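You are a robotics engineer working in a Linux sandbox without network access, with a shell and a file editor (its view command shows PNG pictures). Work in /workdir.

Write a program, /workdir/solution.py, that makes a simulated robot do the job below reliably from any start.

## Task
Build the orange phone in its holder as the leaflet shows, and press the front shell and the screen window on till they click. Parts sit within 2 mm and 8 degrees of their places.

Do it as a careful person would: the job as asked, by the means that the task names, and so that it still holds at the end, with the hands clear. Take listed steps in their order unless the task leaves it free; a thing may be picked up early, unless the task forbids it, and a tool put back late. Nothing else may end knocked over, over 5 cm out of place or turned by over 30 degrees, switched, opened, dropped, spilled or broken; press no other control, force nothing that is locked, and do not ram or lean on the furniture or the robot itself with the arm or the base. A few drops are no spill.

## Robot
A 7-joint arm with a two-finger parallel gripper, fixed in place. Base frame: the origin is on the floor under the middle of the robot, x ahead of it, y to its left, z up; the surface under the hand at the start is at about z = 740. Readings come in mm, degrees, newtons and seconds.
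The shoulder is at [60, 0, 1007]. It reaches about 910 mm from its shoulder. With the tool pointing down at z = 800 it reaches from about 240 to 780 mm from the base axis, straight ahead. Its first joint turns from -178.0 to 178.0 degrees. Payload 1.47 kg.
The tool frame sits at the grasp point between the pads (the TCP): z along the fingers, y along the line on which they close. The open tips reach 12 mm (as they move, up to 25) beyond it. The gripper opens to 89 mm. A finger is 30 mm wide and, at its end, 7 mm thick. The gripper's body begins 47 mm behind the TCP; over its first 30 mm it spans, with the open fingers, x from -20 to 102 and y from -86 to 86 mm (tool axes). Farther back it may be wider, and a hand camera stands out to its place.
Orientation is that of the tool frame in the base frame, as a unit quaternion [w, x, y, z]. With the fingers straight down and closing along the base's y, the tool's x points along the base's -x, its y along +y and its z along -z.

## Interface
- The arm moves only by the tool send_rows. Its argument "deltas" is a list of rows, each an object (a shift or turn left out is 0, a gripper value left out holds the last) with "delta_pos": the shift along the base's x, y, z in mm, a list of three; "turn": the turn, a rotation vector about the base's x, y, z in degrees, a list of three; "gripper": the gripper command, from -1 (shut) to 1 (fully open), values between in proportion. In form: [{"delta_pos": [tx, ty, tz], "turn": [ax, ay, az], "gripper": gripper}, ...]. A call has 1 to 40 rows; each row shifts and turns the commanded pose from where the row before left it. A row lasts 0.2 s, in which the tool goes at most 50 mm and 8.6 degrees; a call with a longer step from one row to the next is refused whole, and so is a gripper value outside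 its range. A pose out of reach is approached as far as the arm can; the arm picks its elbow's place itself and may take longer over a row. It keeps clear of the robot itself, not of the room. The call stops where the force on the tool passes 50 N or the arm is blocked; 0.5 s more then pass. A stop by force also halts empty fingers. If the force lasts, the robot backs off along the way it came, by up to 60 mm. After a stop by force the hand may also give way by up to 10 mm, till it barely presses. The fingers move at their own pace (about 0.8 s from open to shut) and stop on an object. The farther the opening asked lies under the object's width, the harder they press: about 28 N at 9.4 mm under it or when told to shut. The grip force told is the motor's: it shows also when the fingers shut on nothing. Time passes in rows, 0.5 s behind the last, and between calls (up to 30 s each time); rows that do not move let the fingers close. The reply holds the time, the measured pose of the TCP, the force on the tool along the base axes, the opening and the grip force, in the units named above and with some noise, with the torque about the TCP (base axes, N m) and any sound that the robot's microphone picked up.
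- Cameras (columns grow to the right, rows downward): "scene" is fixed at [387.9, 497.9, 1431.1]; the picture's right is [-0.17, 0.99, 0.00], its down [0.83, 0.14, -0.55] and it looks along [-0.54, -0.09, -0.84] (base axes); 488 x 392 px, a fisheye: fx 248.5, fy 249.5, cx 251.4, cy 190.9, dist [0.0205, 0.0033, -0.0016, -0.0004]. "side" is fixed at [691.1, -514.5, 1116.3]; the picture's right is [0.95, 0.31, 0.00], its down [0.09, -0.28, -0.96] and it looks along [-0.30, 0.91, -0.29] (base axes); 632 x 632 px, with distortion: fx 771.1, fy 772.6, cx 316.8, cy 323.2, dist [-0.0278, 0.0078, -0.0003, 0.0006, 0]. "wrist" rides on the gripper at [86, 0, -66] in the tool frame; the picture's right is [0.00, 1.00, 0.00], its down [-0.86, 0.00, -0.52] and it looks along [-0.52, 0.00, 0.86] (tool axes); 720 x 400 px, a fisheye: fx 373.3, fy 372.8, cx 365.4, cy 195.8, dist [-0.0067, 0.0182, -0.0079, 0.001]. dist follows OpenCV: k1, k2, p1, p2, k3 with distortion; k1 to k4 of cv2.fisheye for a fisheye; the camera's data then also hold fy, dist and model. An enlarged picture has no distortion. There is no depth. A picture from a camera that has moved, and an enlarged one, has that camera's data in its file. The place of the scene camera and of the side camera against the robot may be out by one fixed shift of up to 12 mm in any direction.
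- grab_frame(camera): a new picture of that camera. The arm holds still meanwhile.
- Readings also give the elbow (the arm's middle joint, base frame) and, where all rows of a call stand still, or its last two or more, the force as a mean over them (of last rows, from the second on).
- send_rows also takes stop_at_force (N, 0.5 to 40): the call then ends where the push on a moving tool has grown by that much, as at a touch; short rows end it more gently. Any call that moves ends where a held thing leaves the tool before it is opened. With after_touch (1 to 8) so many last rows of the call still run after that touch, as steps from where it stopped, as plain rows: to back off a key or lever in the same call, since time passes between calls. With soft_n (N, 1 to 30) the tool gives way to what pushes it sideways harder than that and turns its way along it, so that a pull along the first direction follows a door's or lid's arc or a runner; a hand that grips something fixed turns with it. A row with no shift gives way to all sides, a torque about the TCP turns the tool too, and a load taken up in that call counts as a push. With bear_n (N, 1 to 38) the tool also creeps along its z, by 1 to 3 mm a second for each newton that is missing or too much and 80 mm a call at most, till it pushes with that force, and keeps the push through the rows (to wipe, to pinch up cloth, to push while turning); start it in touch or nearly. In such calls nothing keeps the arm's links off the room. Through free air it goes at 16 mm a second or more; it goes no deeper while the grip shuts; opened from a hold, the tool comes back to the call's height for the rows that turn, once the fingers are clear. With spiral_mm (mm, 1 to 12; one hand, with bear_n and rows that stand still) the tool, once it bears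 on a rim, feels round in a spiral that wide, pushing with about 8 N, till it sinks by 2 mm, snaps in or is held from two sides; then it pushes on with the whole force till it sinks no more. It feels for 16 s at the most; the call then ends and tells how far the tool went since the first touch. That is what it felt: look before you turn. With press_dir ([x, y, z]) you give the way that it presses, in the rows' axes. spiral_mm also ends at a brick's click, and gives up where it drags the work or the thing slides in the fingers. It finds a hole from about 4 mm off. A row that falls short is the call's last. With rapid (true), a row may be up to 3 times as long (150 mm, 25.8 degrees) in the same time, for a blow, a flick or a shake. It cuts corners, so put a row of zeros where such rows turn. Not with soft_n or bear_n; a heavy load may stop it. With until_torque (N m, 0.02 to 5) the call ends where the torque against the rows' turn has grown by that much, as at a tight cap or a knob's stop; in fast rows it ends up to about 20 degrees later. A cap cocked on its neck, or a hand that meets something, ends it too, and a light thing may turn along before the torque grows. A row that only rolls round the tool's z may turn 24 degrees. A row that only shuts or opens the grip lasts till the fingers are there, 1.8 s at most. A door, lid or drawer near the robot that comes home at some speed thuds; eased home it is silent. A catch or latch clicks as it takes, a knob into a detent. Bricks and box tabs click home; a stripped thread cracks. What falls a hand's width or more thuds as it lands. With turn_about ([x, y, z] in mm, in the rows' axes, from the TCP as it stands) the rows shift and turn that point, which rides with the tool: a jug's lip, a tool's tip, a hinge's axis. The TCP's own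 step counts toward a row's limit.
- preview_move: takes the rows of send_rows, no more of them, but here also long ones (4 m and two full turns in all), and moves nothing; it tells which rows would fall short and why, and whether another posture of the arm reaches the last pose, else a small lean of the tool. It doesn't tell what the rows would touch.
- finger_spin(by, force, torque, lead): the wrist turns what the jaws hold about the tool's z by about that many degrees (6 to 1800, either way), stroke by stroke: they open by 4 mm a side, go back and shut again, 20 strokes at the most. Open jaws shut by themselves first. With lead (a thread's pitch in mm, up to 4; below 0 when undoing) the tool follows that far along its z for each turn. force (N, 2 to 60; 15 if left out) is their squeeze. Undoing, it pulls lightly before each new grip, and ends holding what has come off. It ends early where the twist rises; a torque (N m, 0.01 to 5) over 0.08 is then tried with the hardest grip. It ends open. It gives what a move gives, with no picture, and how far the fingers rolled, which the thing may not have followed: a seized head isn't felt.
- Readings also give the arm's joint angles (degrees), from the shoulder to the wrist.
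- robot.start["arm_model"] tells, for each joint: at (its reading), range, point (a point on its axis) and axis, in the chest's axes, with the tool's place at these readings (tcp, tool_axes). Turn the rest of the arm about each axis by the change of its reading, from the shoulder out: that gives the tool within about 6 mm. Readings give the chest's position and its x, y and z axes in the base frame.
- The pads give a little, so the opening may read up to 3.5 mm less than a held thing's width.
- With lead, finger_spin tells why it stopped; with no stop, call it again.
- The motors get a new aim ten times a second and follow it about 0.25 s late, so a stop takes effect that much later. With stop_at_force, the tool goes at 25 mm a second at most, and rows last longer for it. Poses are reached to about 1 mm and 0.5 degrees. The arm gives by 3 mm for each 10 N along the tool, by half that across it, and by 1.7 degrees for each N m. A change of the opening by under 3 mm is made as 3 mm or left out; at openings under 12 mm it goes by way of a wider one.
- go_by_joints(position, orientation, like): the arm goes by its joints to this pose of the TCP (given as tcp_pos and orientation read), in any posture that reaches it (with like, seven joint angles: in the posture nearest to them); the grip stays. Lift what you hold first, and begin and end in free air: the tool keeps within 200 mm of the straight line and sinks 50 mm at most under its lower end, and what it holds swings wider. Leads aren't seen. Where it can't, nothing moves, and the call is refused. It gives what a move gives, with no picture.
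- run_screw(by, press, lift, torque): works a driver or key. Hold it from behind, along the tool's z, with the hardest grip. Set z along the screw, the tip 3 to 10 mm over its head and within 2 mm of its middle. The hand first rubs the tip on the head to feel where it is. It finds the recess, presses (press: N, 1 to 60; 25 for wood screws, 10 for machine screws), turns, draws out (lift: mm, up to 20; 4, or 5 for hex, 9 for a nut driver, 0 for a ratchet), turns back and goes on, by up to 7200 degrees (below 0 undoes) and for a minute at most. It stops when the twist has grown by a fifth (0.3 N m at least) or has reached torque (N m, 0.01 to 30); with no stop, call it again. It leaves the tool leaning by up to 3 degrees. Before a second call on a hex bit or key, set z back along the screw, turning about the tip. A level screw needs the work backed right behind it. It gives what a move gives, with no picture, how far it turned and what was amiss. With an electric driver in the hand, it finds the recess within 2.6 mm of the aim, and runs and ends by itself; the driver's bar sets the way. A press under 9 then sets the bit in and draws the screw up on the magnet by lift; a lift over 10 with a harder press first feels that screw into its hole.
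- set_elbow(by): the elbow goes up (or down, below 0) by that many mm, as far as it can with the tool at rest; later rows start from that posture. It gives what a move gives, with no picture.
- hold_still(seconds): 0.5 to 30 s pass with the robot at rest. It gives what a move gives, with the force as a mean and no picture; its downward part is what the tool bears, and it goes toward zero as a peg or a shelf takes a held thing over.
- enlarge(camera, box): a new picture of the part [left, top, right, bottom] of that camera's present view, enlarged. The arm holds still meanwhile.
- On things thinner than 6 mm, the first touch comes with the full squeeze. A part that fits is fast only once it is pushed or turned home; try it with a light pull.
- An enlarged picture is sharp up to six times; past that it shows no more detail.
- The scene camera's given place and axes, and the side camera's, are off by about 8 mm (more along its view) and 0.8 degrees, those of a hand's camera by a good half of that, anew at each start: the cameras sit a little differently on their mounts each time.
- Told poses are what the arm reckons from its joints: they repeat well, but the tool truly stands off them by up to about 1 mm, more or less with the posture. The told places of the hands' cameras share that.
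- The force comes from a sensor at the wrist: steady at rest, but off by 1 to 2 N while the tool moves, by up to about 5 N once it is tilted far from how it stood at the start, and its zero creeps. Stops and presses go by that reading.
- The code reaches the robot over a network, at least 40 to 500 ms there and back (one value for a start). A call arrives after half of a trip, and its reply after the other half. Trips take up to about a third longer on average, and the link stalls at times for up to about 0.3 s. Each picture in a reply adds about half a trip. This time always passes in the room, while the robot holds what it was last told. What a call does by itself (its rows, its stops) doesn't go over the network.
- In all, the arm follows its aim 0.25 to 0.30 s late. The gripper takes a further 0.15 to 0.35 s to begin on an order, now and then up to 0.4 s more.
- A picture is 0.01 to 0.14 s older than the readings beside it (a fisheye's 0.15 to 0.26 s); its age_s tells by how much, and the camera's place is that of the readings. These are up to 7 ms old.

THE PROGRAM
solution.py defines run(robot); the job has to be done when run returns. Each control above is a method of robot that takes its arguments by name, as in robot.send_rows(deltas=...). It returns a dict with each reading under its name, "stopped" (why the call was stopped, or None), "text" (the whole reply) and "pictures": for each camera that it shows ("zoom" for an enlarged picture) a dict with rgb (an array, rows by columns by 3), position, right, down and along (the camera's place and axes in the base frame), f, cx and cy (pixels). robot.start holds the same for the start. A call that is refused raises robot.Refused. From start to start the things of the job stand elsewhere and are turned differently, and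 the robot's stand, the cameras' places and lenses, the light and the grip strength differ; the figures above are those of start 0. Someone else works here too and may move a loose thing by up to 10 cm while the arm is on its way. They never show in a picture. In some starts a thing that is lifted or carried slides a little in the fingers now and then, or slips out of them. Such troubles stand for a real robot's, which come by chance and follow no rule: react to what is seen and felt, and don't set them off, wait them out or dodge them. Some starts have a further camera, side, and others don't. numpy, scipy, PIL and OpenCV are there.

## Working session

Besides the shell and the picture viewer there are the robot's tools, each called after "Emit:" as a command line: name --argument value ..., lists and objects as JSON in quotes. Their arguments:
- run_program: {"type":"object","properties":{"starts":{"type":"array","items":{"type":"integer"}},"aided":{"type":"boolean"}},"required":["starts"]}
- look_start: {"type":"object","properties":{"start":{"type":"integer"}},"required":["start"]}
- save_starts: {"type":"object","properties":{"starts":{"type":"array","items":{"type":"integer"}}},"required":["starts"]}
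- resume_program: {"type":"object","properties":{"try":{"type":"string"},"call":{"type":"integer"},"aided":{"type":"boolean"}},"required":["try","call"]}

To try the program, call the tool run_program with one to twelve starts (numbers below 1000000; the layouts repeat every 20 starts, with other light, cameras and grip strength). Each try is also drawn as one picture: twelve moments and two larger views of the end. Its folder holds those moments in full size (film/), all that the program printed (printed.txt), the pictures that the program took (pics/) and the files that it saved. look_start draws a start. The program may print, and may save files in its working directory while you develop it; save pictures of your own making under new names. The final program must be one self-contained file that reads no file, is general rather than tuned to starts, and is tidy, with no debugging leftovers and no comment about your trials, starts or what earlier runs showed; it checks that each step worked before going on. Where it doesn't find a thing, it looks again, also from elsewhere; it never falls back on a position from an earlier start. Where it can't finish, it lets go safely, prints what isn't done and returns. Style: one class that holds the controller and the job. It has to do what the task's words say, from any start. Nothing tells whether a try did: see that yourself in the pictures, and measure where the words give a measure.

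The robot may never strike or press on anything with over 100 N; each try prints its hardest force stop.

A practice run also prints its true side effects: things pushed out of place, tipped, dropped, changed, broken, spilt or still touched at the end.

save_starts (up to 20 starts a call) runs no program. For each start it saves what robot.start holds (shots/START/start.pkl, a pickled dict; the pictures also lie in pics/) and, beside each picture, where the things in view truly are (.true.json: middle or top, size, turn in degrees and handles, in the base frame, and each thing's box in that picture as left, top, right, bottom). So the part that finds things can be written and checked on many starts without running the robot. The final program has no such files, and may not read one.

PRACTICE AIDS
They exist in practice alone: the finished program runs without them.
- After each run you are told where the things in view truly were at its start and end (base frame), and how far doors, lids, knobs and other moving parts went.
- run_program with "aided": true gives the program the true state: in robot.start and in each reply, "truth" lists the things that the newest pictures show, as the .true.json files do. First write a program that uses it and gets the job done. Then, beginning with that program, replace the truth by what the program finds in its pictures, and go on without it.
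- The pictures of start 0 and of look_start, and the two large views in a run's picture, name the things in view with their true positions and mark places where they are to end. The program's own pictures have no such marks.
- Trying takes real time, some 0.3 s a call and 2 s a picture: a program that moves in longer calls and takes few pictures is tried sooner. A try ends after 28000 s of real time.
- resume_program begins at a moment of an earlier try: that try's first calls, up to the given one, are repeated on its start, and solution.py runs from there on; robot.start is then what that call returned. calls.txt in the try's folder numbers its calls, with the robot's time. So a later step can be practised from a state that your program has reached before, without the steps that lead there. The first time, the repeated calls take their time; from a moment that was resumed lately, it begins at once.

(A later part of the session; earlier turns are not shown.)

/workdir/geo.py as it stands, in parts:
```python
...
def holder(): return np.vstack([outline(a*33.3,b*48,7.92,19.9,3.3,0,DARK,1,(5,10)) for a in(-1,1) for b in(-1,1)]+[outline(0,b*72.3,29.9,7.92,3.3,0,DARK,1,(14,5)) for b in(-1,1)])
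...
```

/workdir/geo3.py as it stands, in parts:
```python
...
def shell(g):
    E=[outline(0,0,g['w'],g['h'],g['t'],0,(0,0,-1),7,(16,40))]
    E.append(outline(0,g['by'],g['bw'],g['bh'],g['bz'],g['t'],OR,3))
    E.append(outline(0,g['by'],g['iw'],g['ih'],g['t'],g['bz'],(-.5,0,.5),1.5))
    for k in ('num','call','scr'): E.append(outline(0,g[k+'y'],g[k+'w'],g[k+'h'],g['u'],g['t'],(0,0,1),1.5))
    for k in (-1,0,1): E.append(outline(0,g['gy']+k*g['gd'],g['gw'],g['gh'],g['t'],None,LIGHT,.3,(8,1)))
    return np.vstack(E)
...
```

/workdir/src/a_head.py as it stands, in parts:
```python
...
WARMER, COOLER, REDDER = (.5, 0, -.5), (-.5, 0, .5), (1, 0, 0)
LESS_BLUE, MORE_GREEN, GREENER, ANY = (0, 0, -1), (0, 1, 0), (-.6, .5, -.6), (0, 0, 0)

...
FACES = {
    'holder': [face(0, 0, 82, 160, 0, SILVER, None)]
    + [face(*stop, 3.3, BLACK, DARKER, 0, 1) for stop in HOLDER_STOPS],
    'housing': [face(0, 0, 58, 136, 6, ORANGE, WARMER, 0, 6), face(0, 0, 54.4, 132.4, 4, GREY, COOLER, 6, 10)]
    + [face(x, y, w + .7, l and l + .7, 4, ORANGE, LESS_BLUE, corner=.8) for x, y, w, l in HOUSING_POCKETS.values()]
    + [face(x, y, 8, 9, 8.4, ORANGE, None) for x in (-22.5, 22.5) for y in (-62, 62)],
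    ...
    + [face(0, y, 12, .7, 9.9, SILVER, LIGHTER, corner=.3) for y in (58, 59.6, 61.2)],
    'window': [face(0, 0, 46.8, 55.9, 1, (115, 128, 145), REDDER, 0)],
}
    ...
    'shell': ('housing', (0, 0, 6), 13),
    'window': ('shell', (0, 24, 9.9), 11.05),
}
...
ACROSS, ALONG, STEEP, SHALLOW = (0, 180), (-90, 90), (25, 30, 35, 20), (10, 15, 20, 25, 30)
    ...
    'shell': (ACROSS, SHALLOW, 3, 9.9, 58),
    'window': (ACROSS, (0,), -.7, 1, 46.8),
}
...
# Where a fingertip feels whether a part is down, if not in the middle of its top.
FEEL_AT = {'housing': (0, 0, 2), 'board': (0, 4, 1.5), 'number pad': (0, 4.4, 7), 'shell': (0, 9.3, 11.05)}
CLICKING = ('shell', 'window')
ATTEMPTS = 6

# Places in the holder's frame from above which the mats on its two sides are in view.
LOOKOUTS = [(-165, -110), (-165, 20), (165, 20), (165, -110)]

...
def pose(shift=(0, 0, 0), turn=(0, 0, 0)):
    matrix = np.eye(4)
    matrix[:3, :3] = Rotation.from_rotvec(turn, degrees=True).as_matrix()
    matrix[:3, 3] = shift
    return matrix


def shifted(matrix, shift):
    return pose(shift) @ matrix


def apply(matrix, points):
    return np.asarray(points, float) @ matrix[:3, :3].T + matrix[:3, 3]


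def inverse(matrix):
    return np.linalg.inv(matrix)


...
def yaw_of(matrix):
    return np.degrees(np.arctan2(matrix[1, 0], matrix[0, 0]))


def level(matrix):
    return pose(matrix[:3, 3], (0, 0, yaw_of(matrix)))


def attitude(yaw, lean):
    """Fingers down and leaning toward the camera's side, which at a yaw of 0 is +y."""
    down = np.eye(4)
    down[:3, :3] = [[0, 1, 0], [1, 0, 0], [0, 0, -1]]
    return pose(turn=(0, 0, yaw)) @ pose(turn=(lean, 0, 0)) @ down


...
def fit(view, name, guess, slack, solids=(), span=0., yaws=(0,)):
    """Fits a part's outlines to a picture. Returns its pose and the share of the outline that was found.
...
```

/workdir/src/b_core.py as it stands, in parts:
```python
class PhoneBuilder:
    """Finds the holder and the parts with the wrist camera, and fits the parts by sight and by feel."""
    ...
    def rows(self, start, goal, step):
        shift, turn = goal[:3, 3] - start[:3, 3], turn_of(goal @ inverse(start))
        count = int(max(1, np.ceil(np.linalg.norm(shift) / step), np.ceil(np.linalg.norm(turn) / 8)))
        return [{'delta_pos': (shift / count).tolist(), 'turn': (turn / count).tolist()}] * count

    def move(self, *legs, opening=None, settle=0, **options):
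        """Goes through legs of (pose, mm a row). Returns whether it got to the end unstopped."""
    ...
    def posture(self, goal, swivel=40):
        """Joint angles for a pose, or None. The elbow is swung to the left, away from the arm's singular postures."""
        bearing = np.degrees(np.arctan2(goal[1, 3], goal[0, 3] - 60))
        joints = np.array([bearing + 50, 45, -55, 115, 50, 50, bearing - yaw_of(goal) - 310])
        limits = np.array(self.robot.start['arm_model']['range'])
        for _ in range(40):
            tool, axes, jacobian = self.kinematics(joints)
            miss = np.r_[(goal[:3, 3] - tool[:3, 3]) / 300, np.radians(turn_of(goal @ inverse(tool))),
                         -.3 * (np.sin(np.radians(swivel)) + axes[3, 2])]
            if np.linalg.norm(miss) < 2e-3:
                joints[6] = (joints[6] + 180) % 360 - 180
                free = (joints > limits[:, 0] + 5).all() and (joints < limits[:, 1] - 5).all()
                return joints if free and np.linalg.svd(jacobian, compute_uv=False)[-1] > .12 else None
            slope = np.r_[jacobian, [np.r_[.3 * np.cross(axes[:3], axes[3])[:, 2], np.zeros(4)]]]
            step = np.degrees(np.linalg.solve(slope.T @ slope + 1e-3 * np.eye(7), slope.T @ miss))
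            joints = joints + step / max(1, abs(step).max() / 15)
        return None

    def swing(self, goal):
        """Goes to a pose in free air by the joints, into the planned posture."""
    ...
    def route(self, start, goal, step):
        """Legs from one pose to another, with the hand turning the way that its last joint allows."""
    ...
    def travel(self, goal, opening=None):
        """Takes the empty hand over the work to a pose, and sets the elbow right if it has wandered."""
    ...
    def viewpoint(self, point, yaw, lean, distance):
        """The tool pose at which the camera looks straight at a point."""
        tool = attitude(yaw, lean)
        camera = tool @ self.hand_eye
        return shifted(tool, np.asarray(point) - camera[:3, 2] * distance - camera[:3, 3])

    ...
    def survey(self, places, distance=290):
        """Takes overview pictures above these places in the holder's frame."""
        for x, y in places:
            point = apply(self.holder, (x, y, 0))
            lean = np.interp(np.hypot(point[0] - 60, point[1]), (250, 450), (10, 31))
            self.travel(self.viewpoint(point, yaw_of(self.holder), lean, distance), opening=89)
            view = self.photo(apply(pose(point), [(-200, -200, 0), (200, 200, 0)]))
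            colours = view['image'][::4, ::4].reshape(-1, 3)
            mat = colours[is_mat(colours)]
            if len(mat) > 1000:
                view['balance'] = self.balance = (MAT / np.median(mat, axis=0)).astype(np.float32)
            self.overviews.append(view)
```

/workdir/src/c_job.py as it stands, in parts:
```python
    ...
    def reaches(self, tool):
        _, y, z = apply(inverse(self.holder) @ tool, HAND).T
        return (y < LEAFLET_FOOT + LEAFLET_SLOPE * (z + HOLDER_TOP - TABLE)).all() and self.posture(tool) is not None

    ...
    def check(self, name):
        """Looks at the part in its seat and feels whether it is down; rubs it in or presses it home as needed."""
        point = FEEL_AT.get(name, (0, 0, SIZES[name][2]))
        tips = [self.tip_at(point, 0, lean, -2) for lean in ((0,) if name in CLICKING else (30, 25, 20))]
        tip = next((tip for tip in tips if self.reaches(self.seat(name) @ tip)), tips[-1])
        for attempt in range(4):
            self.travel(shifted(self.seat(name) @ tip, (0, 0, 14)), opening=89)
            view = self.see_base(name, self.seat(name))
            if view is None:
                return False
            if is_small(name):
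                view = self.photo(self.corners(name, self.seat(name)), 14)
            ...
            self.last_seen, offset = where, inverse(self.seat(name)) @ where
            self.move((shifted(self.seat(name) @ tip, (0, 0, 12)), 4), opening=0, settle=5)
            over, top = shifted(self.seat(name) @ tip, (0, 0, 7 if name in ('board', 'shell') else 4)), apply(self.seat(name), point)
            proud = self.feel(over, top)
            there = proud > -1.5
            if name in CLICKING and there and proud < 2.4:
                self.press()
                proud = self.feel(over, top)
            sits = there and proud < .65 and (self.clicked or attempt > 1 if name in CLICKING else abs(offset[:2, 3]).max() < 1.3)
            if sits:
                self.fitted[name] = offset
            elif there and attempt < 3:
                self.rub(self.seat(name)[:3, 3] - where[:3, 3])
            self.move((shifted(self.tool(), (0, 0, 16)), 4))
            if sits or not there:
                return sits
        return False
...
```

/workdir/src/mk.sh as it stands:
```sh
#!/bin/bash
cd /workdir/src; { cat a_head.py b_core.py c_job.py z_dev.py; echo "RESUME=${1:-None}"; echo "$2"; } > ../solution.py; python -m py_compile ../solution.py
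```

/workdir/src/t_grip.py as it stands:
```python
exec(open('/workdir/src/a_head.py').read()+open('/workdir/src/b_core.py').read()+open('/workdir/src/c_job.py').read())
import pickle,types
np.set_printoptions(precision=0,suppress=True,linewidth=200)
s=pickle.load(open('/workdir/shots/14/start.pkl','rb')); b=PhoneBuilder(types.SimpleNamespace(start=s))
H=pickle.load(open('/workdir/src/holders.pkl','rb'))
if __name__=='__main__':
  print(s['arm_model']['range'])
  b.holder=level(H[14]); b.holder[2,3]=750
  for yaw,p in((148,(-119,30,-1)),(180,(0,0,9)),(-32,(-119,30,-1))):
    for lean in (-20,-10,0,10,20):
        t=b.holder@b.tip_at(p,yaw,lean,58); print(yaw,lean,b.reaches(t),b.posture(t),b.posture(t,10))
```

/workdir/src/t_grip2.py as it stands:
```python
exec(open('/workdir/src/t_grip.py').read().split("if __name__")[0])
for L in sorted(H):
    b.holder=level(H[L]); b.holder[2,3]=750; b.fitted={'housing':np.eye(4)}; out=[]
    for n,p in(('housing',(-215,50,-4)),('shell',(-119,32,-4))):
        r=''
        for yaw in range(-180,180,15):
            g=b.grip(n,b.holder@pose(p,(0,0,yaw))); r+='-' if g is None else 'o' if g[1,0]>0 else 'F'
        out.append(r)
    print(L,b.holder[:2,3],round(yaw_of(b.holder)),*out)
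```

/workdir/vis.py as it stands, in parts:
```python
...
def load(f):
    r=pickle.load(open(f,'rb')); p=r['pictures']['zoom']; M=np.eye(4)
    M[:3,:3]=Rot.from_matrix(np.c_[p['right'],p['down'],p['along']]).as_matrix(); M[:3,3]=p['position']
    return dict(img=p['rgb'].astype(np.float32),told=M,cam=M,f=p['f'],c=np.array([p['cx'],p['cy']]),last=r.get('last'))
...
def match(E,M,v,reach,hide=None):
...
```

```bash
cd /workdir; cat runs/021*/log.txt
```

```text
0 400 40 [ 92.  41. -98. 145.  69.  57. -99.] ok [ 103.  180. 1240.] 
0 400 60 [  88.   61.  -99.  144.   80.   75. -103.] ok [ 117.  243. 1168.] 
0 340 40 [ 108.   44. -112.  156.   69.   57. -100.] ok [  47.  196. 1231.] 
0 340 60 [  99.   65. -107.  155.   79.   77. -105.] ok [  67.  258. 1155.] 
0 300 40 [ 118.   48. -120.  164.   67.   59.  -99.] ok [   5.  202. 1219.] 
0 300 60 [ 106.   69. -112.  162.   78.   80. -105.] ok [  30.  265. 1138.] 
0 270 40 [ 126.   53. -127.  169.   65.   61.  -98.] REF it found no way there; nothing moved
0 270 60 [ 111.   73. -116.  168.   76.   83. -105.] ok [   1.  271. 1115.] 
0 240 40 [ 133.   61. -132.  175.   62.   64.  -96.] REF it found no way there; nothing moved
0 240 60 [ 116.   81. -119.  173.   75.   88. -104.] ok [ -28.  274. 1082.] 
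0 210 40 [ 138.   72. -138.  181.   58.   71.  -93.] REF it found no way there; nothing moved
0 210 60 [ 115.   99. -120.  178.   75.  104. -105.] REF it found no way there; nothing moved
0 180 40 [ 140.   90. -140.  186.   55.   85.  -91.] REF it found no way there; nothing moved
0 180 60 None
30 400 40 [130.  41. -99. 148.  70.  46. -66.] REF it found no way there; nothing moved
30 400 60 [125.  61. -99. 147.  81.  65. -71.] REF it found no way there; nothing moved
30 340 40 [ 147.   44. -112.  160.   69.   47.  -65.] REF it found no way there; nothing moved
30 340 60 [ 138.   64. -106.  159.   80.   66.  -71.] REF it found no way there; nothing moved
30 300 40 [ 159.   49. -121.  168.   67.   48.  -63.] REF it found no way there; nothing moved
30 300 60 [ 147.   69. -112.  166.   79.   68.  -69.] REF it found no way there; nothing moved
30 270 40 [ 168.   55. -128.  174.   64.   50.  -60.] REF it found no way there; nothing moved
30 270 60 [ 154.   74. -116.  172.   77.   71.  -67.] REF it found no way there; nothing moved
30 240 40 [ 177.   64. -134.  180.   59.   54.  -55.] REF it found no way there; nothing moved
30 240 60 [ 162.   82. -119.  178.   74.   76.  -64.] REF it found no way there; nothing moved
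30 210 40 [ 185.   79. -139.  186.   53.   64.  -48.] REF it found no way there; nothing moved
30 210 60 [ 166.  101. -119.  184.   74.   92.  -61.] REF it found no way there; nothing moved
30 180 40 None
30 180 60 None
50 400 40 [153.  40. -98. 149.  66.  41. -41.] REF it found no way there; nothing moved
50 400 60 [149.  61. -98. 148.  79.  59. -47.] REF it found no way there; nothing moved
50 340 40 [ 171.   44. -111.  161.   65.   41.  -39.] REF it found no way there; nothing moved
50 340 60 [ 162.   64. -105.  159.   78.   60.  -46.] REF it found no way there; nothing moved
50 300 40 [ 184.   48. -120.  169.   63.   42.  -36.] REF it found no way there; nothing moved
50 300 60 [ 173.   67. -110.  167.   76.   61.  -44.] REF it found no way there; nothing moved
50 270 40 [ 194.   54. -127.  175.   59.   44.  -32.] REF it found no way there; nothing moved
50 270 60 [ 181.   72. -115.  173.   73.   63.  -41.] REF it found no way there; nothing moved
50 240 40 [ 205.   63. -134.  181.   53.   49.  -25.] [ 119.  -31.  -46.  162.  129.  -39. -109.] [ 151.  -87. 1277.] 
50 240 60 [ 191.   80. -118.  179.   70.   68.  -36.] [  98.  -22.  -31.  158.  146.  -31. -129.] [  97.  -65. 1295.] 
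50 210 40 [ 215.   80. -139.  188.   46.   60.  -17.] [ 102.  -31.  -29.  165.  140.  -36. -119.] [ 108. -105. 1281.] 
50 210 60 [ 200.   95. -120.  185.   67.   79.  -30.] [ 102.  -31.  -29.  165.  140.  -36. -119.] [ 108. -104. 1282.] 
50 180 40 None
50 180 60 None
65 400 40 [169.  40. -97. 149.  61.  38. -20.] REF it found no way there; nothing moved
65 400 60 [165.  61. -97. 147.  75.  56. -28.] REF it found no way there; nothing moved
65 340 40 [ 188.   43. -110.  161.   60.   38.  -18.] REF it found no way there; nothing moved
65 340 60 [ 179.   63. -104.  159.   74.   56.  -27.] REF it found no way there; nothing moved
65 300 40 [ 201.   47. -119.  169.   58.   39.  -15.] [ 97. -35. -38. 170. -50.  34.  58.] [ 109. -129. 1271.] 
65 300 60 [ 190.   66. -109.  167.   72.   57.  -24.] REF it found no way there; nothing moved
65 270 40 [ 212.   53. -126.  175.   54.   41.  -10.] [ 110.  -12.  -29.  151.  150.  -30. -119.] [  90.   -7. 1303.] 
65 270 60 [ 199.   70. -113.  172.   70.   59.  -21.] [ 110.  -12.  -29.  151.  150.  -30. -119.] [  90.   -7. 1303.] 
65 240 40 [ 223.   62. -133.  181.   48.   46.   -4.] [ 119.  -20.  -32.  158.  141.  -34. -105.] [ 114.  -40. 1297.] 
65 240 60 [ 209.   77. -117.  179.   66.   64.  -15.] [ 114.  -19.  -28.  158.  144.  -33. -109.] [ 103.  -38. 1299.] 
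65 210 40 [ 233.   77. -139.  187.   41.   57.    4.] [ 112.  -26.  -22.  164.  143.  -35. -104.] [ 109.  -70. 1292.] 
65 210 60 [ 221.   90. -120.  185.   62.   73.   -9.] [ 112.  -26.  -22.  164.  144.  -35. -104.] [ 109.  -69. 1292.] 
65 180 40 None
65 180 60 None
80 400 40 [184.  40. -96. 148.  54.  37.   1.] REF it found no way there; nothing moved
80 400 60 [181.  60. -96. 146.  71.  54.  -9.] REF it found no way there; nothing moved
80 340 40 [ 203.   43. -109.  160.   54.   37.    3.] [ 98. -19. -17. 162. -32.  28.  64.] [  81.  -45. 1300.] 
80 340 60 [ 195.   62. -103.  158.   70.   54.   -7.] [ 95. -19. -14. 162. -30.  27.  62.] [  77.  -45. 1301.] 
80 300 40 [ 216.   47. -118.  168.   51.   38.    6.] [105. -30. -26. 169. -41.  33.  70.] [ 109.  -98. 1284.] 
80 300 60 [ 206.   65. -108.  165.   68.   55.   -5.] [102. -30. -23. 169. -39.  32.  68.] [ 102.  -98. 1285.] 
80 270 40 [ 227.   52. -125.  174.   48.   41.   11.] [134. -58. -56. 171. -69.  62.  88.] [ 254. -139. 1185.] 
80 270 60 [ 215.   69. -112.  171.   66.   57.   -1.] [102. -39. -22. 174. -40.  37.  69.] [ 109. -141. 1265.] 
80 240 40 [ 238.   60. -132.  179.   43.   46.   16.] [174. -36. -60. 162. 118. -53. -62.] [ 216.   29. 1259.] 
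80 240 60 [ 226.   75. -116.  177.   62.   61.    4.] [ 103.  -12.   -3.  154.  155.  -32. -105.] [  66.  -11. 1304.] 
80 210 40 [ 249.   73. -138.  185.   37.   55.   23.] [172. -40. -53. 167. 120. -56. -57.] [ 229.   17. 1251.] 
80 210 60 [ 237.   85. -120.  183.   58.   69.   10.] [107. -19.  -3. 160. 153. -33. -99.] [  76.  -41. 1301.] 
80 180 40 [ 260.   94. -140.  191.   32.   73.   30.] REF it found no way there; nothing moved
80 180 60 None
```

```bash
cd /workdir; cat > src/z_near.py <<'E'

def run(robot):
    b=PhoneBuilder(robot); np.set_printoptions(precision=0,suppress=True,linewidth=200)
    am=robot.start['arm_model']; am['range']=[[-400,400]]*7
    b.move((shifted(b.aim,(0,0,100)),40)); b.swing(pose((400,100,950))@attitude(-45,15))
    f=open('log.txt','w'); first=1
    for home,yaw0,bs in (((490,230),-45,(20,35,50,65,80)),((460,-100),-90,(-20,0,20,40))):
      for flip in (0,180):
        h=pose((*home,870))@attitude(yaw0+flip,15); b.move(*b.route(b.aim,h,40)); b.swing(h); print('HOME',home,flip,np.array(b.reply['joint angles']),file=f)
        for bearing in bs:
          line=''
          for r in (380,340,310,280,250,220,190):
            g=pose((60+r*np.cos(np.radians(bearing)),r*np.sin(np.radians(bearing)),790))@attitude(yaw0+flip,15)
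            j=b.posture(g); R=robot.preview_move(deltas=b.rows(b.aim,g,40))
            if first: print({k:v for k,v in R.items()},file=f); first=0
            t=R['text']; bad='short' in t and 'by' in t.split('short')[-1][:5]
            line+=' %d:%s%s'%(r,'-' if j is None else '%d,%d'%(j[0],j[3]),'' if not bad else 'B' if 'body' in t else 'J' if 'at its end' in t else 'X')
            if bad and bearing==50 and r==280: print(t,file=f)
          print(bearing,line,file=f)
E
cat src/a_head.py src/b_core.py src/c_job.py src/z_near.py > solution.py
```

```text
(no output)
```

Emit:
run_program --starts '[7]'

```text
start 7: the program ran to its end; ended at 45 s after 138 calls; force stops 0; side effects: none; picture: runs/022_start7/film.png
truly, at the start (base frame, mm): rear housing middle [519.0, 396.0, 752.0], turned -44.0 degrees; phone cell middle [773.0, 204.0, 756.0], turned -47.0 degrees; ringer middle [817.0, 162.0, 756.0], turned -47.0 degrees; vibrator motor middle [679.0, 111.0, 756.0], turned -47.0 degrees; rear camera middle [719.0, 67.0, 756.0], turned -47.0 degrees; torch diode middle [642.0, 77.0, 756.0], turned -47.0 degrees; torch diode middle [682.0, 33.0, 756.0], turned -47.0 degrees; earphone connector middle [757.0, 20.0, 756.0], turned -47.0 degrees; aerial strip middle [736.0, 131.0, 756.0], turned -47.0 degrees; charging connector middle [722.0, -12.0, 756.0], turned -47.0 degrees; mouthpiece capsule middle [605.0, 43.0, 756.0], turned -47.0 degrees; main board middle [835.0, 89.0, 754.0], turned -47.0 degrees; phone screen middle [431.0, 305.0, 755.0], turned -44.0 degrees; earpiece middle [646.0, -1.0, 755.0], turned -47.0 degrees; call key strip middle [446.0, 188.0, 757.0], turned -44.0 degrees; number pad middle [378.0, 250.0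, 757.0], turned -44.0 degrees
truly, at the end (base frame, mm): rear housing middle [519.0, 396.0, 752.0], turned -44.0 degrees; phone cell middle [773.0, 204.0, 756.0], turned -47.0 degrees; ringer middle [817.0, 162.0, 756.0], turned -47.0 degrees; vibrator motor middle [679.0, 111.0, 756.0], turned -47.0 degrees; rear camera middle [719.0, 67.0, 756.0], turned -47.0 degrees; torch diode middle [642.0, 77.0, 756.0], turned -47.0 degrees; torch diode middle [682.0, 33.0, 756.0], turned -47.0 degrees; earphone connector middle [757.0, 20.0, 756.0], turned -47.0 degrees; aerial strip middle [736.0, 131.0, 756.0], turned -47.0 degrees; charging connector middle [722.0, -12.0, 756.0], turned -47.0 degrees; mouthpiece capsule middle [605.0, 43.0, 756.0], turned -47.0 degrees; main board middle [835.0, 89.0, 754.0], turned -47.0 degrees; phone screen middle [431.0, 305.0, 755.0], turned -44.0 degrees; earpiece middle [646.0, -1.0, 755.0], turned -47.0 degrees; call key strip middle [446.0, 188.0, 757.0], turned -44.0 degrees; number pad middle [378.0, 250.0, 757.0], turned -44.0 degrees
```

```bash
cd /workdir; cat runs/022*/log.txt
```

```text
HOME (490, 230) 0 [109.  37. -87. 130.  61.  49. -61.]
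{'stopped': None, 'text': 'every row is in reach', 'every row is in reach': '', 'pictures': {}}
20  380:112,150 340:123,158 310:132,164 280:142,170 250:154,176 220:168,184B 190:-B
35  380:130,151 340:141,159 310:151,165 280:162,171 250:174,177B 220:191,185B 190:-B
50  380:147,152 340:158,159 310:168,165 280:179,171 250:193,178B 220:211,186B 190:-B
65  380:163,152 340:175,159 310:184,165 280:196,171 250:210,178 220:228,186B 190:-B
80  380:178,151 340:190,159 310:200,164 280:211,170 250:225,177 220:242,184B 190:-B
HOME (490, 230) 180 [ 85.  42. -68. 103.  32.  77. 140.]
20  380:96,131 340:106,140 310:114,146 280:122,152 250:131,157 220:141,163 190:151,169
35  380:108,130 340:118,138 310:126,144 280:134,150 250:143,156 220:152,162 190:162,168
50  380:121,130 340:131,138 310:138,144 280:146,150 250:155,156 220:163,161 190:173,167
65  380:135,130 340:144,138 310:152,144 280:159,150 250:167,156 220:176,162 190:185,167
80  380:150,131B 340:159,139B 310:166,145B 280:174,151B 250:181,157B 220:190,163B 190:199,168
HOME (460, -100) 0 [  88.   41. -104.  145.   64.   50.  -61.]
-20  380:73,151 340:84,158 310:94,164 280:104,170 250:116,177B 220:131,184B 190:-B
0  380:97,152 340:108,159 310:118,165 280:129,171 250:142,178B 220:160,186B 190:-B
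20  380:118,152 340:130,159 310:139,165 280:151,171 250:165,178B 220:183,186B 190:-B
40  380:138,151 340:150,158 310:159,164 280:171,170 250:184,176B 220:201,184B 190:-B
HOME (460, -100) 180 [ 62.  40. -84. 121.  35.  74. 139.]
-20  380:55,131 340:65,139 310:73,145 280:81,151 250:90,157 220:100,163 190:110,168
0  380:72,130 340:81,138 310:89,144 280:97,150 250:105,156 220:115,162 190:124,167
20  380:90,130 340:99,138 310:107,144 280:114,150 250:123,156 220:131,162 190:140,167
40  380:110,132 340:119,140 310:126,146 280:134,152B 250:141,157B 220:150,163B 190:158,169B
```

```bash
cd /workdir; ls runs/020_start34 | grep -v -E '^(fit|img|state)'; cat > t_moved.py <<'E'
import glob,re,pickle,sys
exec(open('/workdir/src/a_head.py').read())
T=pickle.load(open('/workdir/src/truth.pkl','rb'))
for run in sorted(r for a in sys.argv[1:] for r in glob.glob('runs/%s_start*'%a)):
    s=int(run.split('start')[1]); L=s%20; st=sorted(glob.glob(run+'/state_*.pkl'),key=lambda f:int(f.split('_')[-1][:-4]))
    if not st: continue
    H=pickle.load(open(st[0],'rb'))['holder']; out=[]; cur=None
    for l in open(run+'/log.txt'):
        if l.startswith('ASSEMBLE'): cur=l[9:].strip(); first=1
        m=re.match(r'\s+inspect \[(\S+) (\S+) (\S+)\]\[\S+ \S+ (\S+)\]',l)
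        if m and first:
            first=0; p=apply(H,[float(m[1]),float(m[2]),0])
            if cur=='shell': out.append('shell(%s %s y%s)'%(m[1][:-3],m[2][:-3],m[4][:-3]))
            if cur in T[L] and 'diode' not in cur and cur!='window' and np.linalg.norm(p[:2]-T[L][cur][:2,3])>7: out.append('%s moved %s'%(cur,(p[:2]-T[L][cur][:2,3]).round()))
    print(run,out)
E
python t_moved.py 016 017 018 019 020
```

```text
calls.txt
film
film.png
log.txt
overviews.pkl
pics
printed.txt
solution.py
survey_325.pkl
survey_51.pkl
runs/016_start0 []
runs/016_start1 []
runs/016_start14 []
runs/016_start15 []
runs/016_start7 []
runs/016_start9 []
runs/017_start15 []
runs/018_start22 []
runs/018_start27 []
runs/018_start31 []
runs/018_start34 []
runs/018_start36 []
runs/018_start38 []
runs/019_start22 []
runs/019_start27 ['shell(-111 34 y0)']
runs/019_start34 []
runs/019_start38 ['shell(-118 37 y1)']
runs/020_start22 []
runs/020_start27 ['shell(-111 33 y0)']
runs/020_start31 ['shell(-115 45 y-0)']
runs/020_start34 ['shell(-118 31 y148)']
runs/020_start36 ['shell(-136 40 y0)']
runs/020_start38 ['shell(-118 37 y1)']
```

```bash
cd /workdir; cat > t_win.py <<'E'
import glob,pickle,sys
exec(open('/workdir/src/a_head.py').read())
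np.set_printoptions(precision=2,suppress=True)
for run in sys.argv[1:]:
  for f in sorted(glob.glob('runs/%s/fit*.pkl'%run)):
    d=pickle.load(open(f,'rb'))
    if d['name']!='window' or d['slack'][2]>1: continue
    v=d['view']; v['image']=cv2.imread('runs/%s/img%04d.jpg'%(run,v['id']))[:,:,::-1].astype(np.float32); s=f[-8:-4]
    for cue in ((1,0,0),(.6,0,.4),(.4,0,.6),(0,0,1)):
        FACES['window'][0]['cue']=cue
        M,fo=fit(v,'window',d['guess'],d['slack'],d['solids'],d['span'],d['yaws']); s+=' | %.2f %s'%(fo,(inverse(d['guess'])@M)[:2,3])
    print(s)
E
python t_win.py 020_start38 020_start31 020_start36
```

```text
0128 | 0.78 [0.47 0.18] | 0.79 [0.48 0.18] | 0.79 [0.48 0.18] | 0.80 [0.49 0.18]
0131 | 0.88 [-0.   0.3] | 0.86 [-0.01  0.3 ] | 0.85 [-0.01  0.3 ] | 0.88 [-0.02  0.31]
0134 | 0.61 [-0.14  0.44] | 0.61 [-0.14  0.45] | 0.61 [-0.15  0.45] | 0.60 [-0.15  0.46]
0135 | 0.89 [ 0.39 -0.61] | 0.91 [ 0.39 -0.61] | 0.90 [ 0.4  -0.61] | 0.89 [ 0.4  -0.61]
0137 | 0.80 [-0.02  0.03] | 0.81 [-0.03  0.03] | 0.82 [-0.04  0.03] | 0.84 [-0.04  0.03]
0143 | 0.67 [ 3.06 -1.68] | 0.73 [-0.43 -1.64] | 0.68 [-0.44 -1.62] | 0.68 [-0.47 -1.57]
0131 | 0.96 [ 0.63 -0.38] | 0.97 [ 0.65 -0.38] | 0.97 [ 0.65 -0.37] | 0.95 [ 0.66 -0.37]
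0134 | 0.59 [-0.35  0.08] | 0.59 [-0.36  0.08] | 0.56 [-0.37  0.08] | 0.59 [-0.11  0.09]
0137 | 0.86 [0.07 0.37] | 0.80 [0.07 0.37] | 0.78 [0.07 0.37] | 0.75 [0.08 0.37]
0138 | 0.44 [-6.69  1.97] | 0.41 [-6.62  1.97] | 0.41 [-6.61  1.98] | 0.41 [-6.54  2.21]
0141 | 0.86 [ 0.28 -0.1 ] | 0.88 [ 0.29 -0.09] | 0.87 [ 0.3  -0.09] | 0.84 [ 0.31 -0.08]
0144 | 0.50 [-0.41  0.15] | 0.50 [-0.42  0.15] | 0.49 [-0.42  0.15] | 0.49 [-0.13  0.16]
0147 | 0.62 [0.09 0.5 ] | 0.61 [0.1 0.5] | 0.61 [0.1  0.51] | 0.58 [0.11 0.51]
0130 | 0.99 [0.23 0.04] | 0.99 [0.24 0.04] | 0.98 [0.25 0.04] | 0.95 [0.26 0.04]
0133 | 1.00 [-0.03  0.09] | 1.00 [-0.03  0.1 ] | 1.00 [-0.03  0.1 ] | 0.97 [-0.04  0.11]
0136 | 0.89 [0.05 0.23] | 0.87 [0.06 0.24] | 0.86 [0.06 0.25] | 0.83 [0.07 0.26]
0137 | 0.42 [ 0.49 -0.09] | 0.42 [ 0.8  -0.08] | 0.41 [ 1.42 -0.05] | 0.41 [ 1.57 -0.04]
0140 | 0.99 [-0.06  0.22] | 0.98 [-0.05  0.23] | 0.98 [-0.04  0.23] | 0.97 [-0.02  0.23]
0143 | 1.00 [-0.04 -0.31] | 1.00 [-0.04 -0.3 ] | 1.00 [-0.04 -0.3 ] | 0.99 [-0.05 -0.3 ]
0146 | 1.00 [-0.01  0.02] | 1.00 [-0.01  0.02] | 1.00 [-0.01  0.03] | 0.99 [-0.01  0.03]
```

```bash
cd /workdir; python - <<'E'
import re
def sub(f,a,b):
    s=open(f).read(); assert s.count(a)==1,(f,a,s.count(a)); open(f,'w').write(s.replace(a,b))
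A,B,C='src/a_head.py','src/b_core.py','src/c_job.py'
sub(A,"LESS_BLUE, MORE_GREEN, GREENER, ANY = (0, 0, -1), (0, 1, 0), (-.6, .5, -.6), (0, 0, 0)","LESS_BLUE, MORE_GREEN, GREENER, PALER, ANY = (0, 0, -1), (0, 1, 0), (-.6, .5, -.6), (.4, 0, .6), (0, 0, 0)")
sub(A,"(115, 128, 145), REDDER, 0)","(115, 128, 145), PALER, 0)")
sub(A,"'window': ('shell', (0, 24, 9.9), 11.05),","'window': ('shell', (0, 24, 9.9), 13.05),")
sub(A,"'window': (ACROSS, (0,), -.7, 1, 46.8),","'window': (ACROSS, (0,), -2, 1, 46.8),")
sub(A,"'number pad': (0, 4.4, 7), ","")
sub(A,"CLICKING = ('shell', 'window')","CLICKING = ('shell', 'window')\nFELT_FLAT = ('number pad', 'call keys', *CLICKING)")
sub(A,"ATTEMPTS = 6","ATTEMPTS = 6\n\n# How far each joint is to stay from the ends of its range. The first and the fourth keep the arm off its own base.\nJOINT_MARGINS = np.array([19, 5, 5, 12, 5, 5, 8])")
sub(B,"free = (joints > limits[:, 0] + 5).all() and (joints < limits[:, 1] - 5).all()","free = (joints > limits[:, 0] + JOINT_MARGINS).all() and (joints < limits[:, 1] - JOINT_MARGINS).all()")
sub(B,"""            lean = np.interp(np.hypot(point[0] - 60, point[1]), (250, 450), (10, 31))
            self.travel(self.viewpoint(point, yaw_of(self.holder), lean, distance), opening=89)
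""","""            tools = [self.viewpoint(point, yaw_of(self.holder) + yaw, lean, distance)
                     for yaw, lean in ((0, 31), (0, 22), (0, 12), (180, 31), (0, 0), (180, 15))]
            self.travel(next((tool for tool in tools if self.reaches(tool)), tools[0]), opening=89)
""")
sub(C,"((0,) if name in CLICKING else (30, 25, 20))","((0,) if name in FELT_FLAT else (30, 25, 20))")
sub(C,"sits = there and proud < .65 and (self.clicked or attempt > 1 if name in CLICKING else abs(offset[:2, 3]).max() < 1.3)",
"""if name in CLICKING:
                sits = there and (self.clicked and proud < 1.1 or attempt > 1 and proud < .65)
            else:
                sits = there and proud < (1 if name in FELT_FLAT else .65) and abs(offset[:2, 3]).max() < 1.3""")
E
python src/t_near.py; python src/t_grip2.py; cat > src/t_sv.py <<'E'
exec(open('/workdir/src/t_grip.py').read().split("if __name__")[0])
for L in range(20):
    b.holder=level(H[L]); b.holder[2,3]=750; o=[]
    for x,y in LOOKOUTS+[(0,-30)]:
        p=apply(b.holder,(x,y,0)); o.append(next(((yaw,lean) for yaw, lean in ((0, 31), (0, 22), (0, 12), (180, 31), (0, 0), (180, 15)) if b.reaches(b.viewpoint(p,yaw_of(b.holder)+yaw,lean,290))),None))
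    print(L,o,[int(b.posture(b.viewpoint(b.holder[:3,3],yaw_of(b.holder)+y,l,190)) is not None) for y,l in ((0, 25), (60, 25), (0, 45), (-60, 20), (0, 5))],b.posture(b.viewpoint(apply(b.holder, (0, -40, 0)), yaw_of(b.holder), 20, 330)) is not None)
E
python src/t_sv.py
```

```text
0 numb r326 y-180 l15 j148,142 | call r306 y-180 l20 j132,141 | scre r398 y0 l10 j148,144 | mout r369 y-89 l25 j114,154 | earp r405 y0 l25 j86,147 | boar r603 y0 l10 j55,99
1 numb r332 y-180 l15 j146,141 | call r318 y-180 l20 j129,139 | scre r405 y0 l10 j146,143 | mout r383 y-89 l25 j110,151 | earp r417 y0 l25 j83,145 | boar r617 y0 l10 j52,95
2 numb r309 y-180 l15 j142,145 | call r319 y0 l20 j148,164 | scre r387 y0 l10 j141,146 | mout r410 y-89 l25 j97,148 | earp r453 y0 l25 j67,137 | boar r642 y0 l10 j44,87
3 numb r462 y0 l15 j122,135 | call r472 y0 l20 j109,135 | scre r539 y0 l10 j103,115 | mout r559 y-89 l25 j74,115 | earp r591 y0 l25 j56,111 | boar r793 y0 l25 j24,41
4 numb r285 y0 l15 j153,168 | call r254 y-180 l20 j105,152 | scre r353 y0 l10 j120,153 | mout r334 y-89 l25 j70,162 | earp r380 y0 l25 j32,149 | boar r563 y0 l10 j13,108
5 numb r265 y-180 l15 j116,154 | call r252 y-180 l20 j95,152 | scre r338 y0 l10 j115,156 | mout r352 y-89 l25 j60,158 | earp r398 y0 l25 j25,146 | boar r582 y0 l10 j4,103
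6 numb r251 y-180 l15 j111,156 | call r264 y-180 l20 j85,151 | scre r328 y0 l10 j109,157 | mout r380 y-89 l25 j52,153 | earp r426 y0 l25 j18,141 | boar r609 y0 l10 j0,96
7 numb r404 y0 l15 j125,146 | call r429 y0 l20 j107,143 | scre r480 y0 l10 j107,128 | mout r546 y-89 l25 j69,121 | earp r586 y0 l25 j45,110 | boar r780 y0 l25 j20,47
8 numb r267 y-180 l15 j122,154 | call r248 y-180 l20 j103,153 | scre r339 y0 l10 j121,155 | mout r328 y-89 l25 j78,162 | earp r367 y0 l25 j43,154 | boar r561 y0 l15 j16,112
9 numb r374 y0 l15 j151,152 | call r370 y0 l20 j140,155 | scre r450 y0 l10 j128,134 | mout r437 y-89 l25 j96,142 | earp r474 y0 l25 j70,134 | boar r671 y0 l10 j42,78
10 numb r467 y0 l15 j122,134 | call r470 y0 l20 j111,136 | scre r543 y0 l10 j103,114 | mout r571 y-89 l25 j71,114 | earp r607 y0 l25 j51,106 | boar r806 y0 l30 j22,40
11 numb r321 y-180 l15 j141,143 | call r318 y0 l20 j153,164 | scre r397 y0 l10 j140,144 | mout r418 y-89 l25 j96,146 | earp r460 y0 l25 j66,135 | boar r650 y0 l10 j43,85
12 numb r437 y0 l15 j141,140 | call r425 y0 l20 j133,144 | scre r511 y0 l10 j119,121 | mout r471 y-89 l25 j94,133 | earp r500 y0 l25 j75,130 | boar r705 y0 l10 j40,67
13 numb r363 y0 l15 j146,154 | call r377 y0 l20 j128,153 | scre r440 y0 l10 j123,136 | mout r481 y-89 l25 j82,134 | earp r521 y0 l25 j56,124 | boar r713 y0 l10 j30,62
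14 numb r358 y0 l15 j149,155 | call r367 y0 l20 j133,155 | scre r435 y0 l10 j126,137 | mout r468 y-89 l25 j86,135 | earp r503 y0 l25 j63,129 | boar r702 y0 l10 j33,67
15 numb r316 y0 l15 j154,163 | call r327 y0 l20 j135,163 | scre r393 y0 l10 j128,145 | mout r482 y-89 l25 j73,135 | earp r528 y0 l25 j44,120 | boar r711 y0 l10 j23,61
16 numb r427 y0 l15 j146,142 | call r413 y0 l20 j138,146 | scre r501 y0 l10 j124,124 | mout r478 y-89 l25 j93,133 | earp r511 y0 l25 j71,127 | boar r712 y0 l10 j39,63
17 numb r324 y0 l10 j153,159 | call r336 y0 l20 j138,161 | scre r401 y0 l10 j132,144 | mout r454 y-89 l25 j83,140 | earp r495 y0 l25 j56,128 | boar r685 y0 l10 j32,73
18 numb r388 y-180 l15 j137,129 | call r364 y0 l15 j154,153 | scre r459 y0 l10 j138,132 | mout r406 y-89 l25 j114,146 | earp r434 y0 l25 j93,143 | boar r640 y0 l10 j56,89
19 numb r363 y-180 l15 j147,135 | call r334 y-180 l20 j134,136 | scre r433 y0 l10 j147,137 | mout r357 y-89 l25 j121,156 | earp r388 y0 l25 j95,151 | boar r590 y0 l10 j60,102
0 [464. 259.] -45 ooooooooooooooooooooooFF oooooooooooooooooooooFFo
1 [461. 260.] -45 ooooooooooooooooooooooFF oooooooooooooooooooooFFo
2 [494. 234.] -45 ooooooooooooooooooooooFF oooooooooooooooooooooFFo
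3 [636. 300.] -45 FooooooooooooooooooooooF ooooooooooooooooooooooFF
4 [465. -89.] -90 ooooooooooooooooooooooFF oooooooooooooooooooooFFo
5 [ 457. -147.] -91 oooooooooooooooooooooFFF ooooooooooooooooooooFFFo
6 [ 460. -186.] -90 oooooooooooooooooooooFFo ooooooooooooooooooooFFoo
7 [640. 229.] -45 ooooooooooooooooooooooFF ooooooooooooooooooooooFo
8 [460. -95.] -90 ooooooooooooooooooooooFF oooooooooooooooooooooFFo
9 [533. 253.] -45 ooooooooooooooooooooooFF oooooooooooooooooooooFFo
10 [638. 294.] -46 FooooooooooooooooooooooF ooooooooooooooooooooooFF
11 [493. 233.] -45 ooooooooooooooooooooooFF oooooooooooooooooooooFFo
12 [527. 337.] -45 FooooooooooooooooooooooF ooooooooooooooooooooooFF
13 [565. 229.] -45 ooooooooooooooooooooooFF oooooooooooooooooooooFFo
14 [569. 225.] -45 ooooooooooooooooooooooFF oooooooooooooooooooooFFo
15 [566. 155.] -45 oooooooooooooooooooooFFo ooooooooooooooooooooFFoo
16 [526. 332.] -45 FooooooooooooooooooooooF oooooooooooooooooooooooF
17 [532. 190.] -45 oooooooooooooooooooooFFo oooooooooooooooooooooFFo
18 [462. 328.] -45 FooooooooooooooooooooooF ooooooooooooooooooooooFF
19 [416. 303.] -45 FooooooooooooooooooooooF ooooooooooooooooooooooFF
0 [(180, 31), (0, 22), (0, 31), (0, 31), (0, 31)] [1, 1, 1, 1, 1] True
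1 [(180, 31), (0, 22), (0, 31), (0, 31), (0, 31)] [1, 1, 1, 1, 1] True
2 [(180, 31), (0, 22), (0, 31), (0, 31), (0, 31)] [1, 1, 1, 1, 1] True
3 [(0, 31), (0, 31), (0, 31), (0, 31), (0, 31)] [1, 1, 1, 1, 1] True
4 [(0, 22), (0, 31), (0, 31), (0, 31), (0, 31)] [1, 1, 0, 1, 1] True
5 [(0, 22), (0, 31), (0, 31), (0, 31), (0, 31)] [1, 1, 1, 1, 1] True
6 [(0, 22), (0, 31), (0, 31), (0, 31), (0, 31)] [1, 1, 1, 1, 1] True
7 [(0, 31), (0, 31), (0, 31), (0, 31), (0, 31)] [1, 1, 1, 1, 1] True
8 [(0, 22), (0, 31), (0, 31), (0, 31), (0, 31)] [1, 1, 0, 1, 1] True
9 [(0, 12), (0, 31), (0, 31), (0, 31), (0, 31)] [1, 1, 1, 1, 1] True
10 [(0, 31), (0, 31), (0, 31), (0, 31), (0, 31)] [1, 1, 1, 1, 1] True
11 [(180, 31), (0, 22), (0, 31), (0, 31), (0, 31)] [1, 1, 1, 1, 1] True
12 [(0, 12), (0, 31), (0, 31), (0, 31), (0, 31)] [1, 1, 1, 1, 1] True
13 [(0, 12), (0, 31), (0, 31), (0, 31), (0, 31)] [1, 1, 1, 1, 1] True
14 [(0, 22), (0, 31), (0, 31), (0, 31), (0, 31)] [1, 1, 1, 1, 1] True
15 [(0, 22), (0, 31), (0, 31), (0, 31), (0, 31)] [1, 1, 1, 1, 1] True
16 [(0, 12), (0, 31), (0, 31), (0, 31), (0, 31)] [1, 1, 1, 1, 1] True
17 [(0, 12), (0, 31), (0, 31), (0, 31), (0, 31)] [1, 1, 1, 1, 1] True
18 [(180, 31), (0, 31), (0, 31), (0, 31), (0, 31)] [1, 1, 1, 1, 1] True
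19 [(180, 31), (0, 12), (0, 31), (0, 31), (0, 22)] [1, 1, 1, 1, 1] True
```

```bash
cd /workdir; src/mk.sh None "ATTEMPTS=3"
```

```text
(no output)
```

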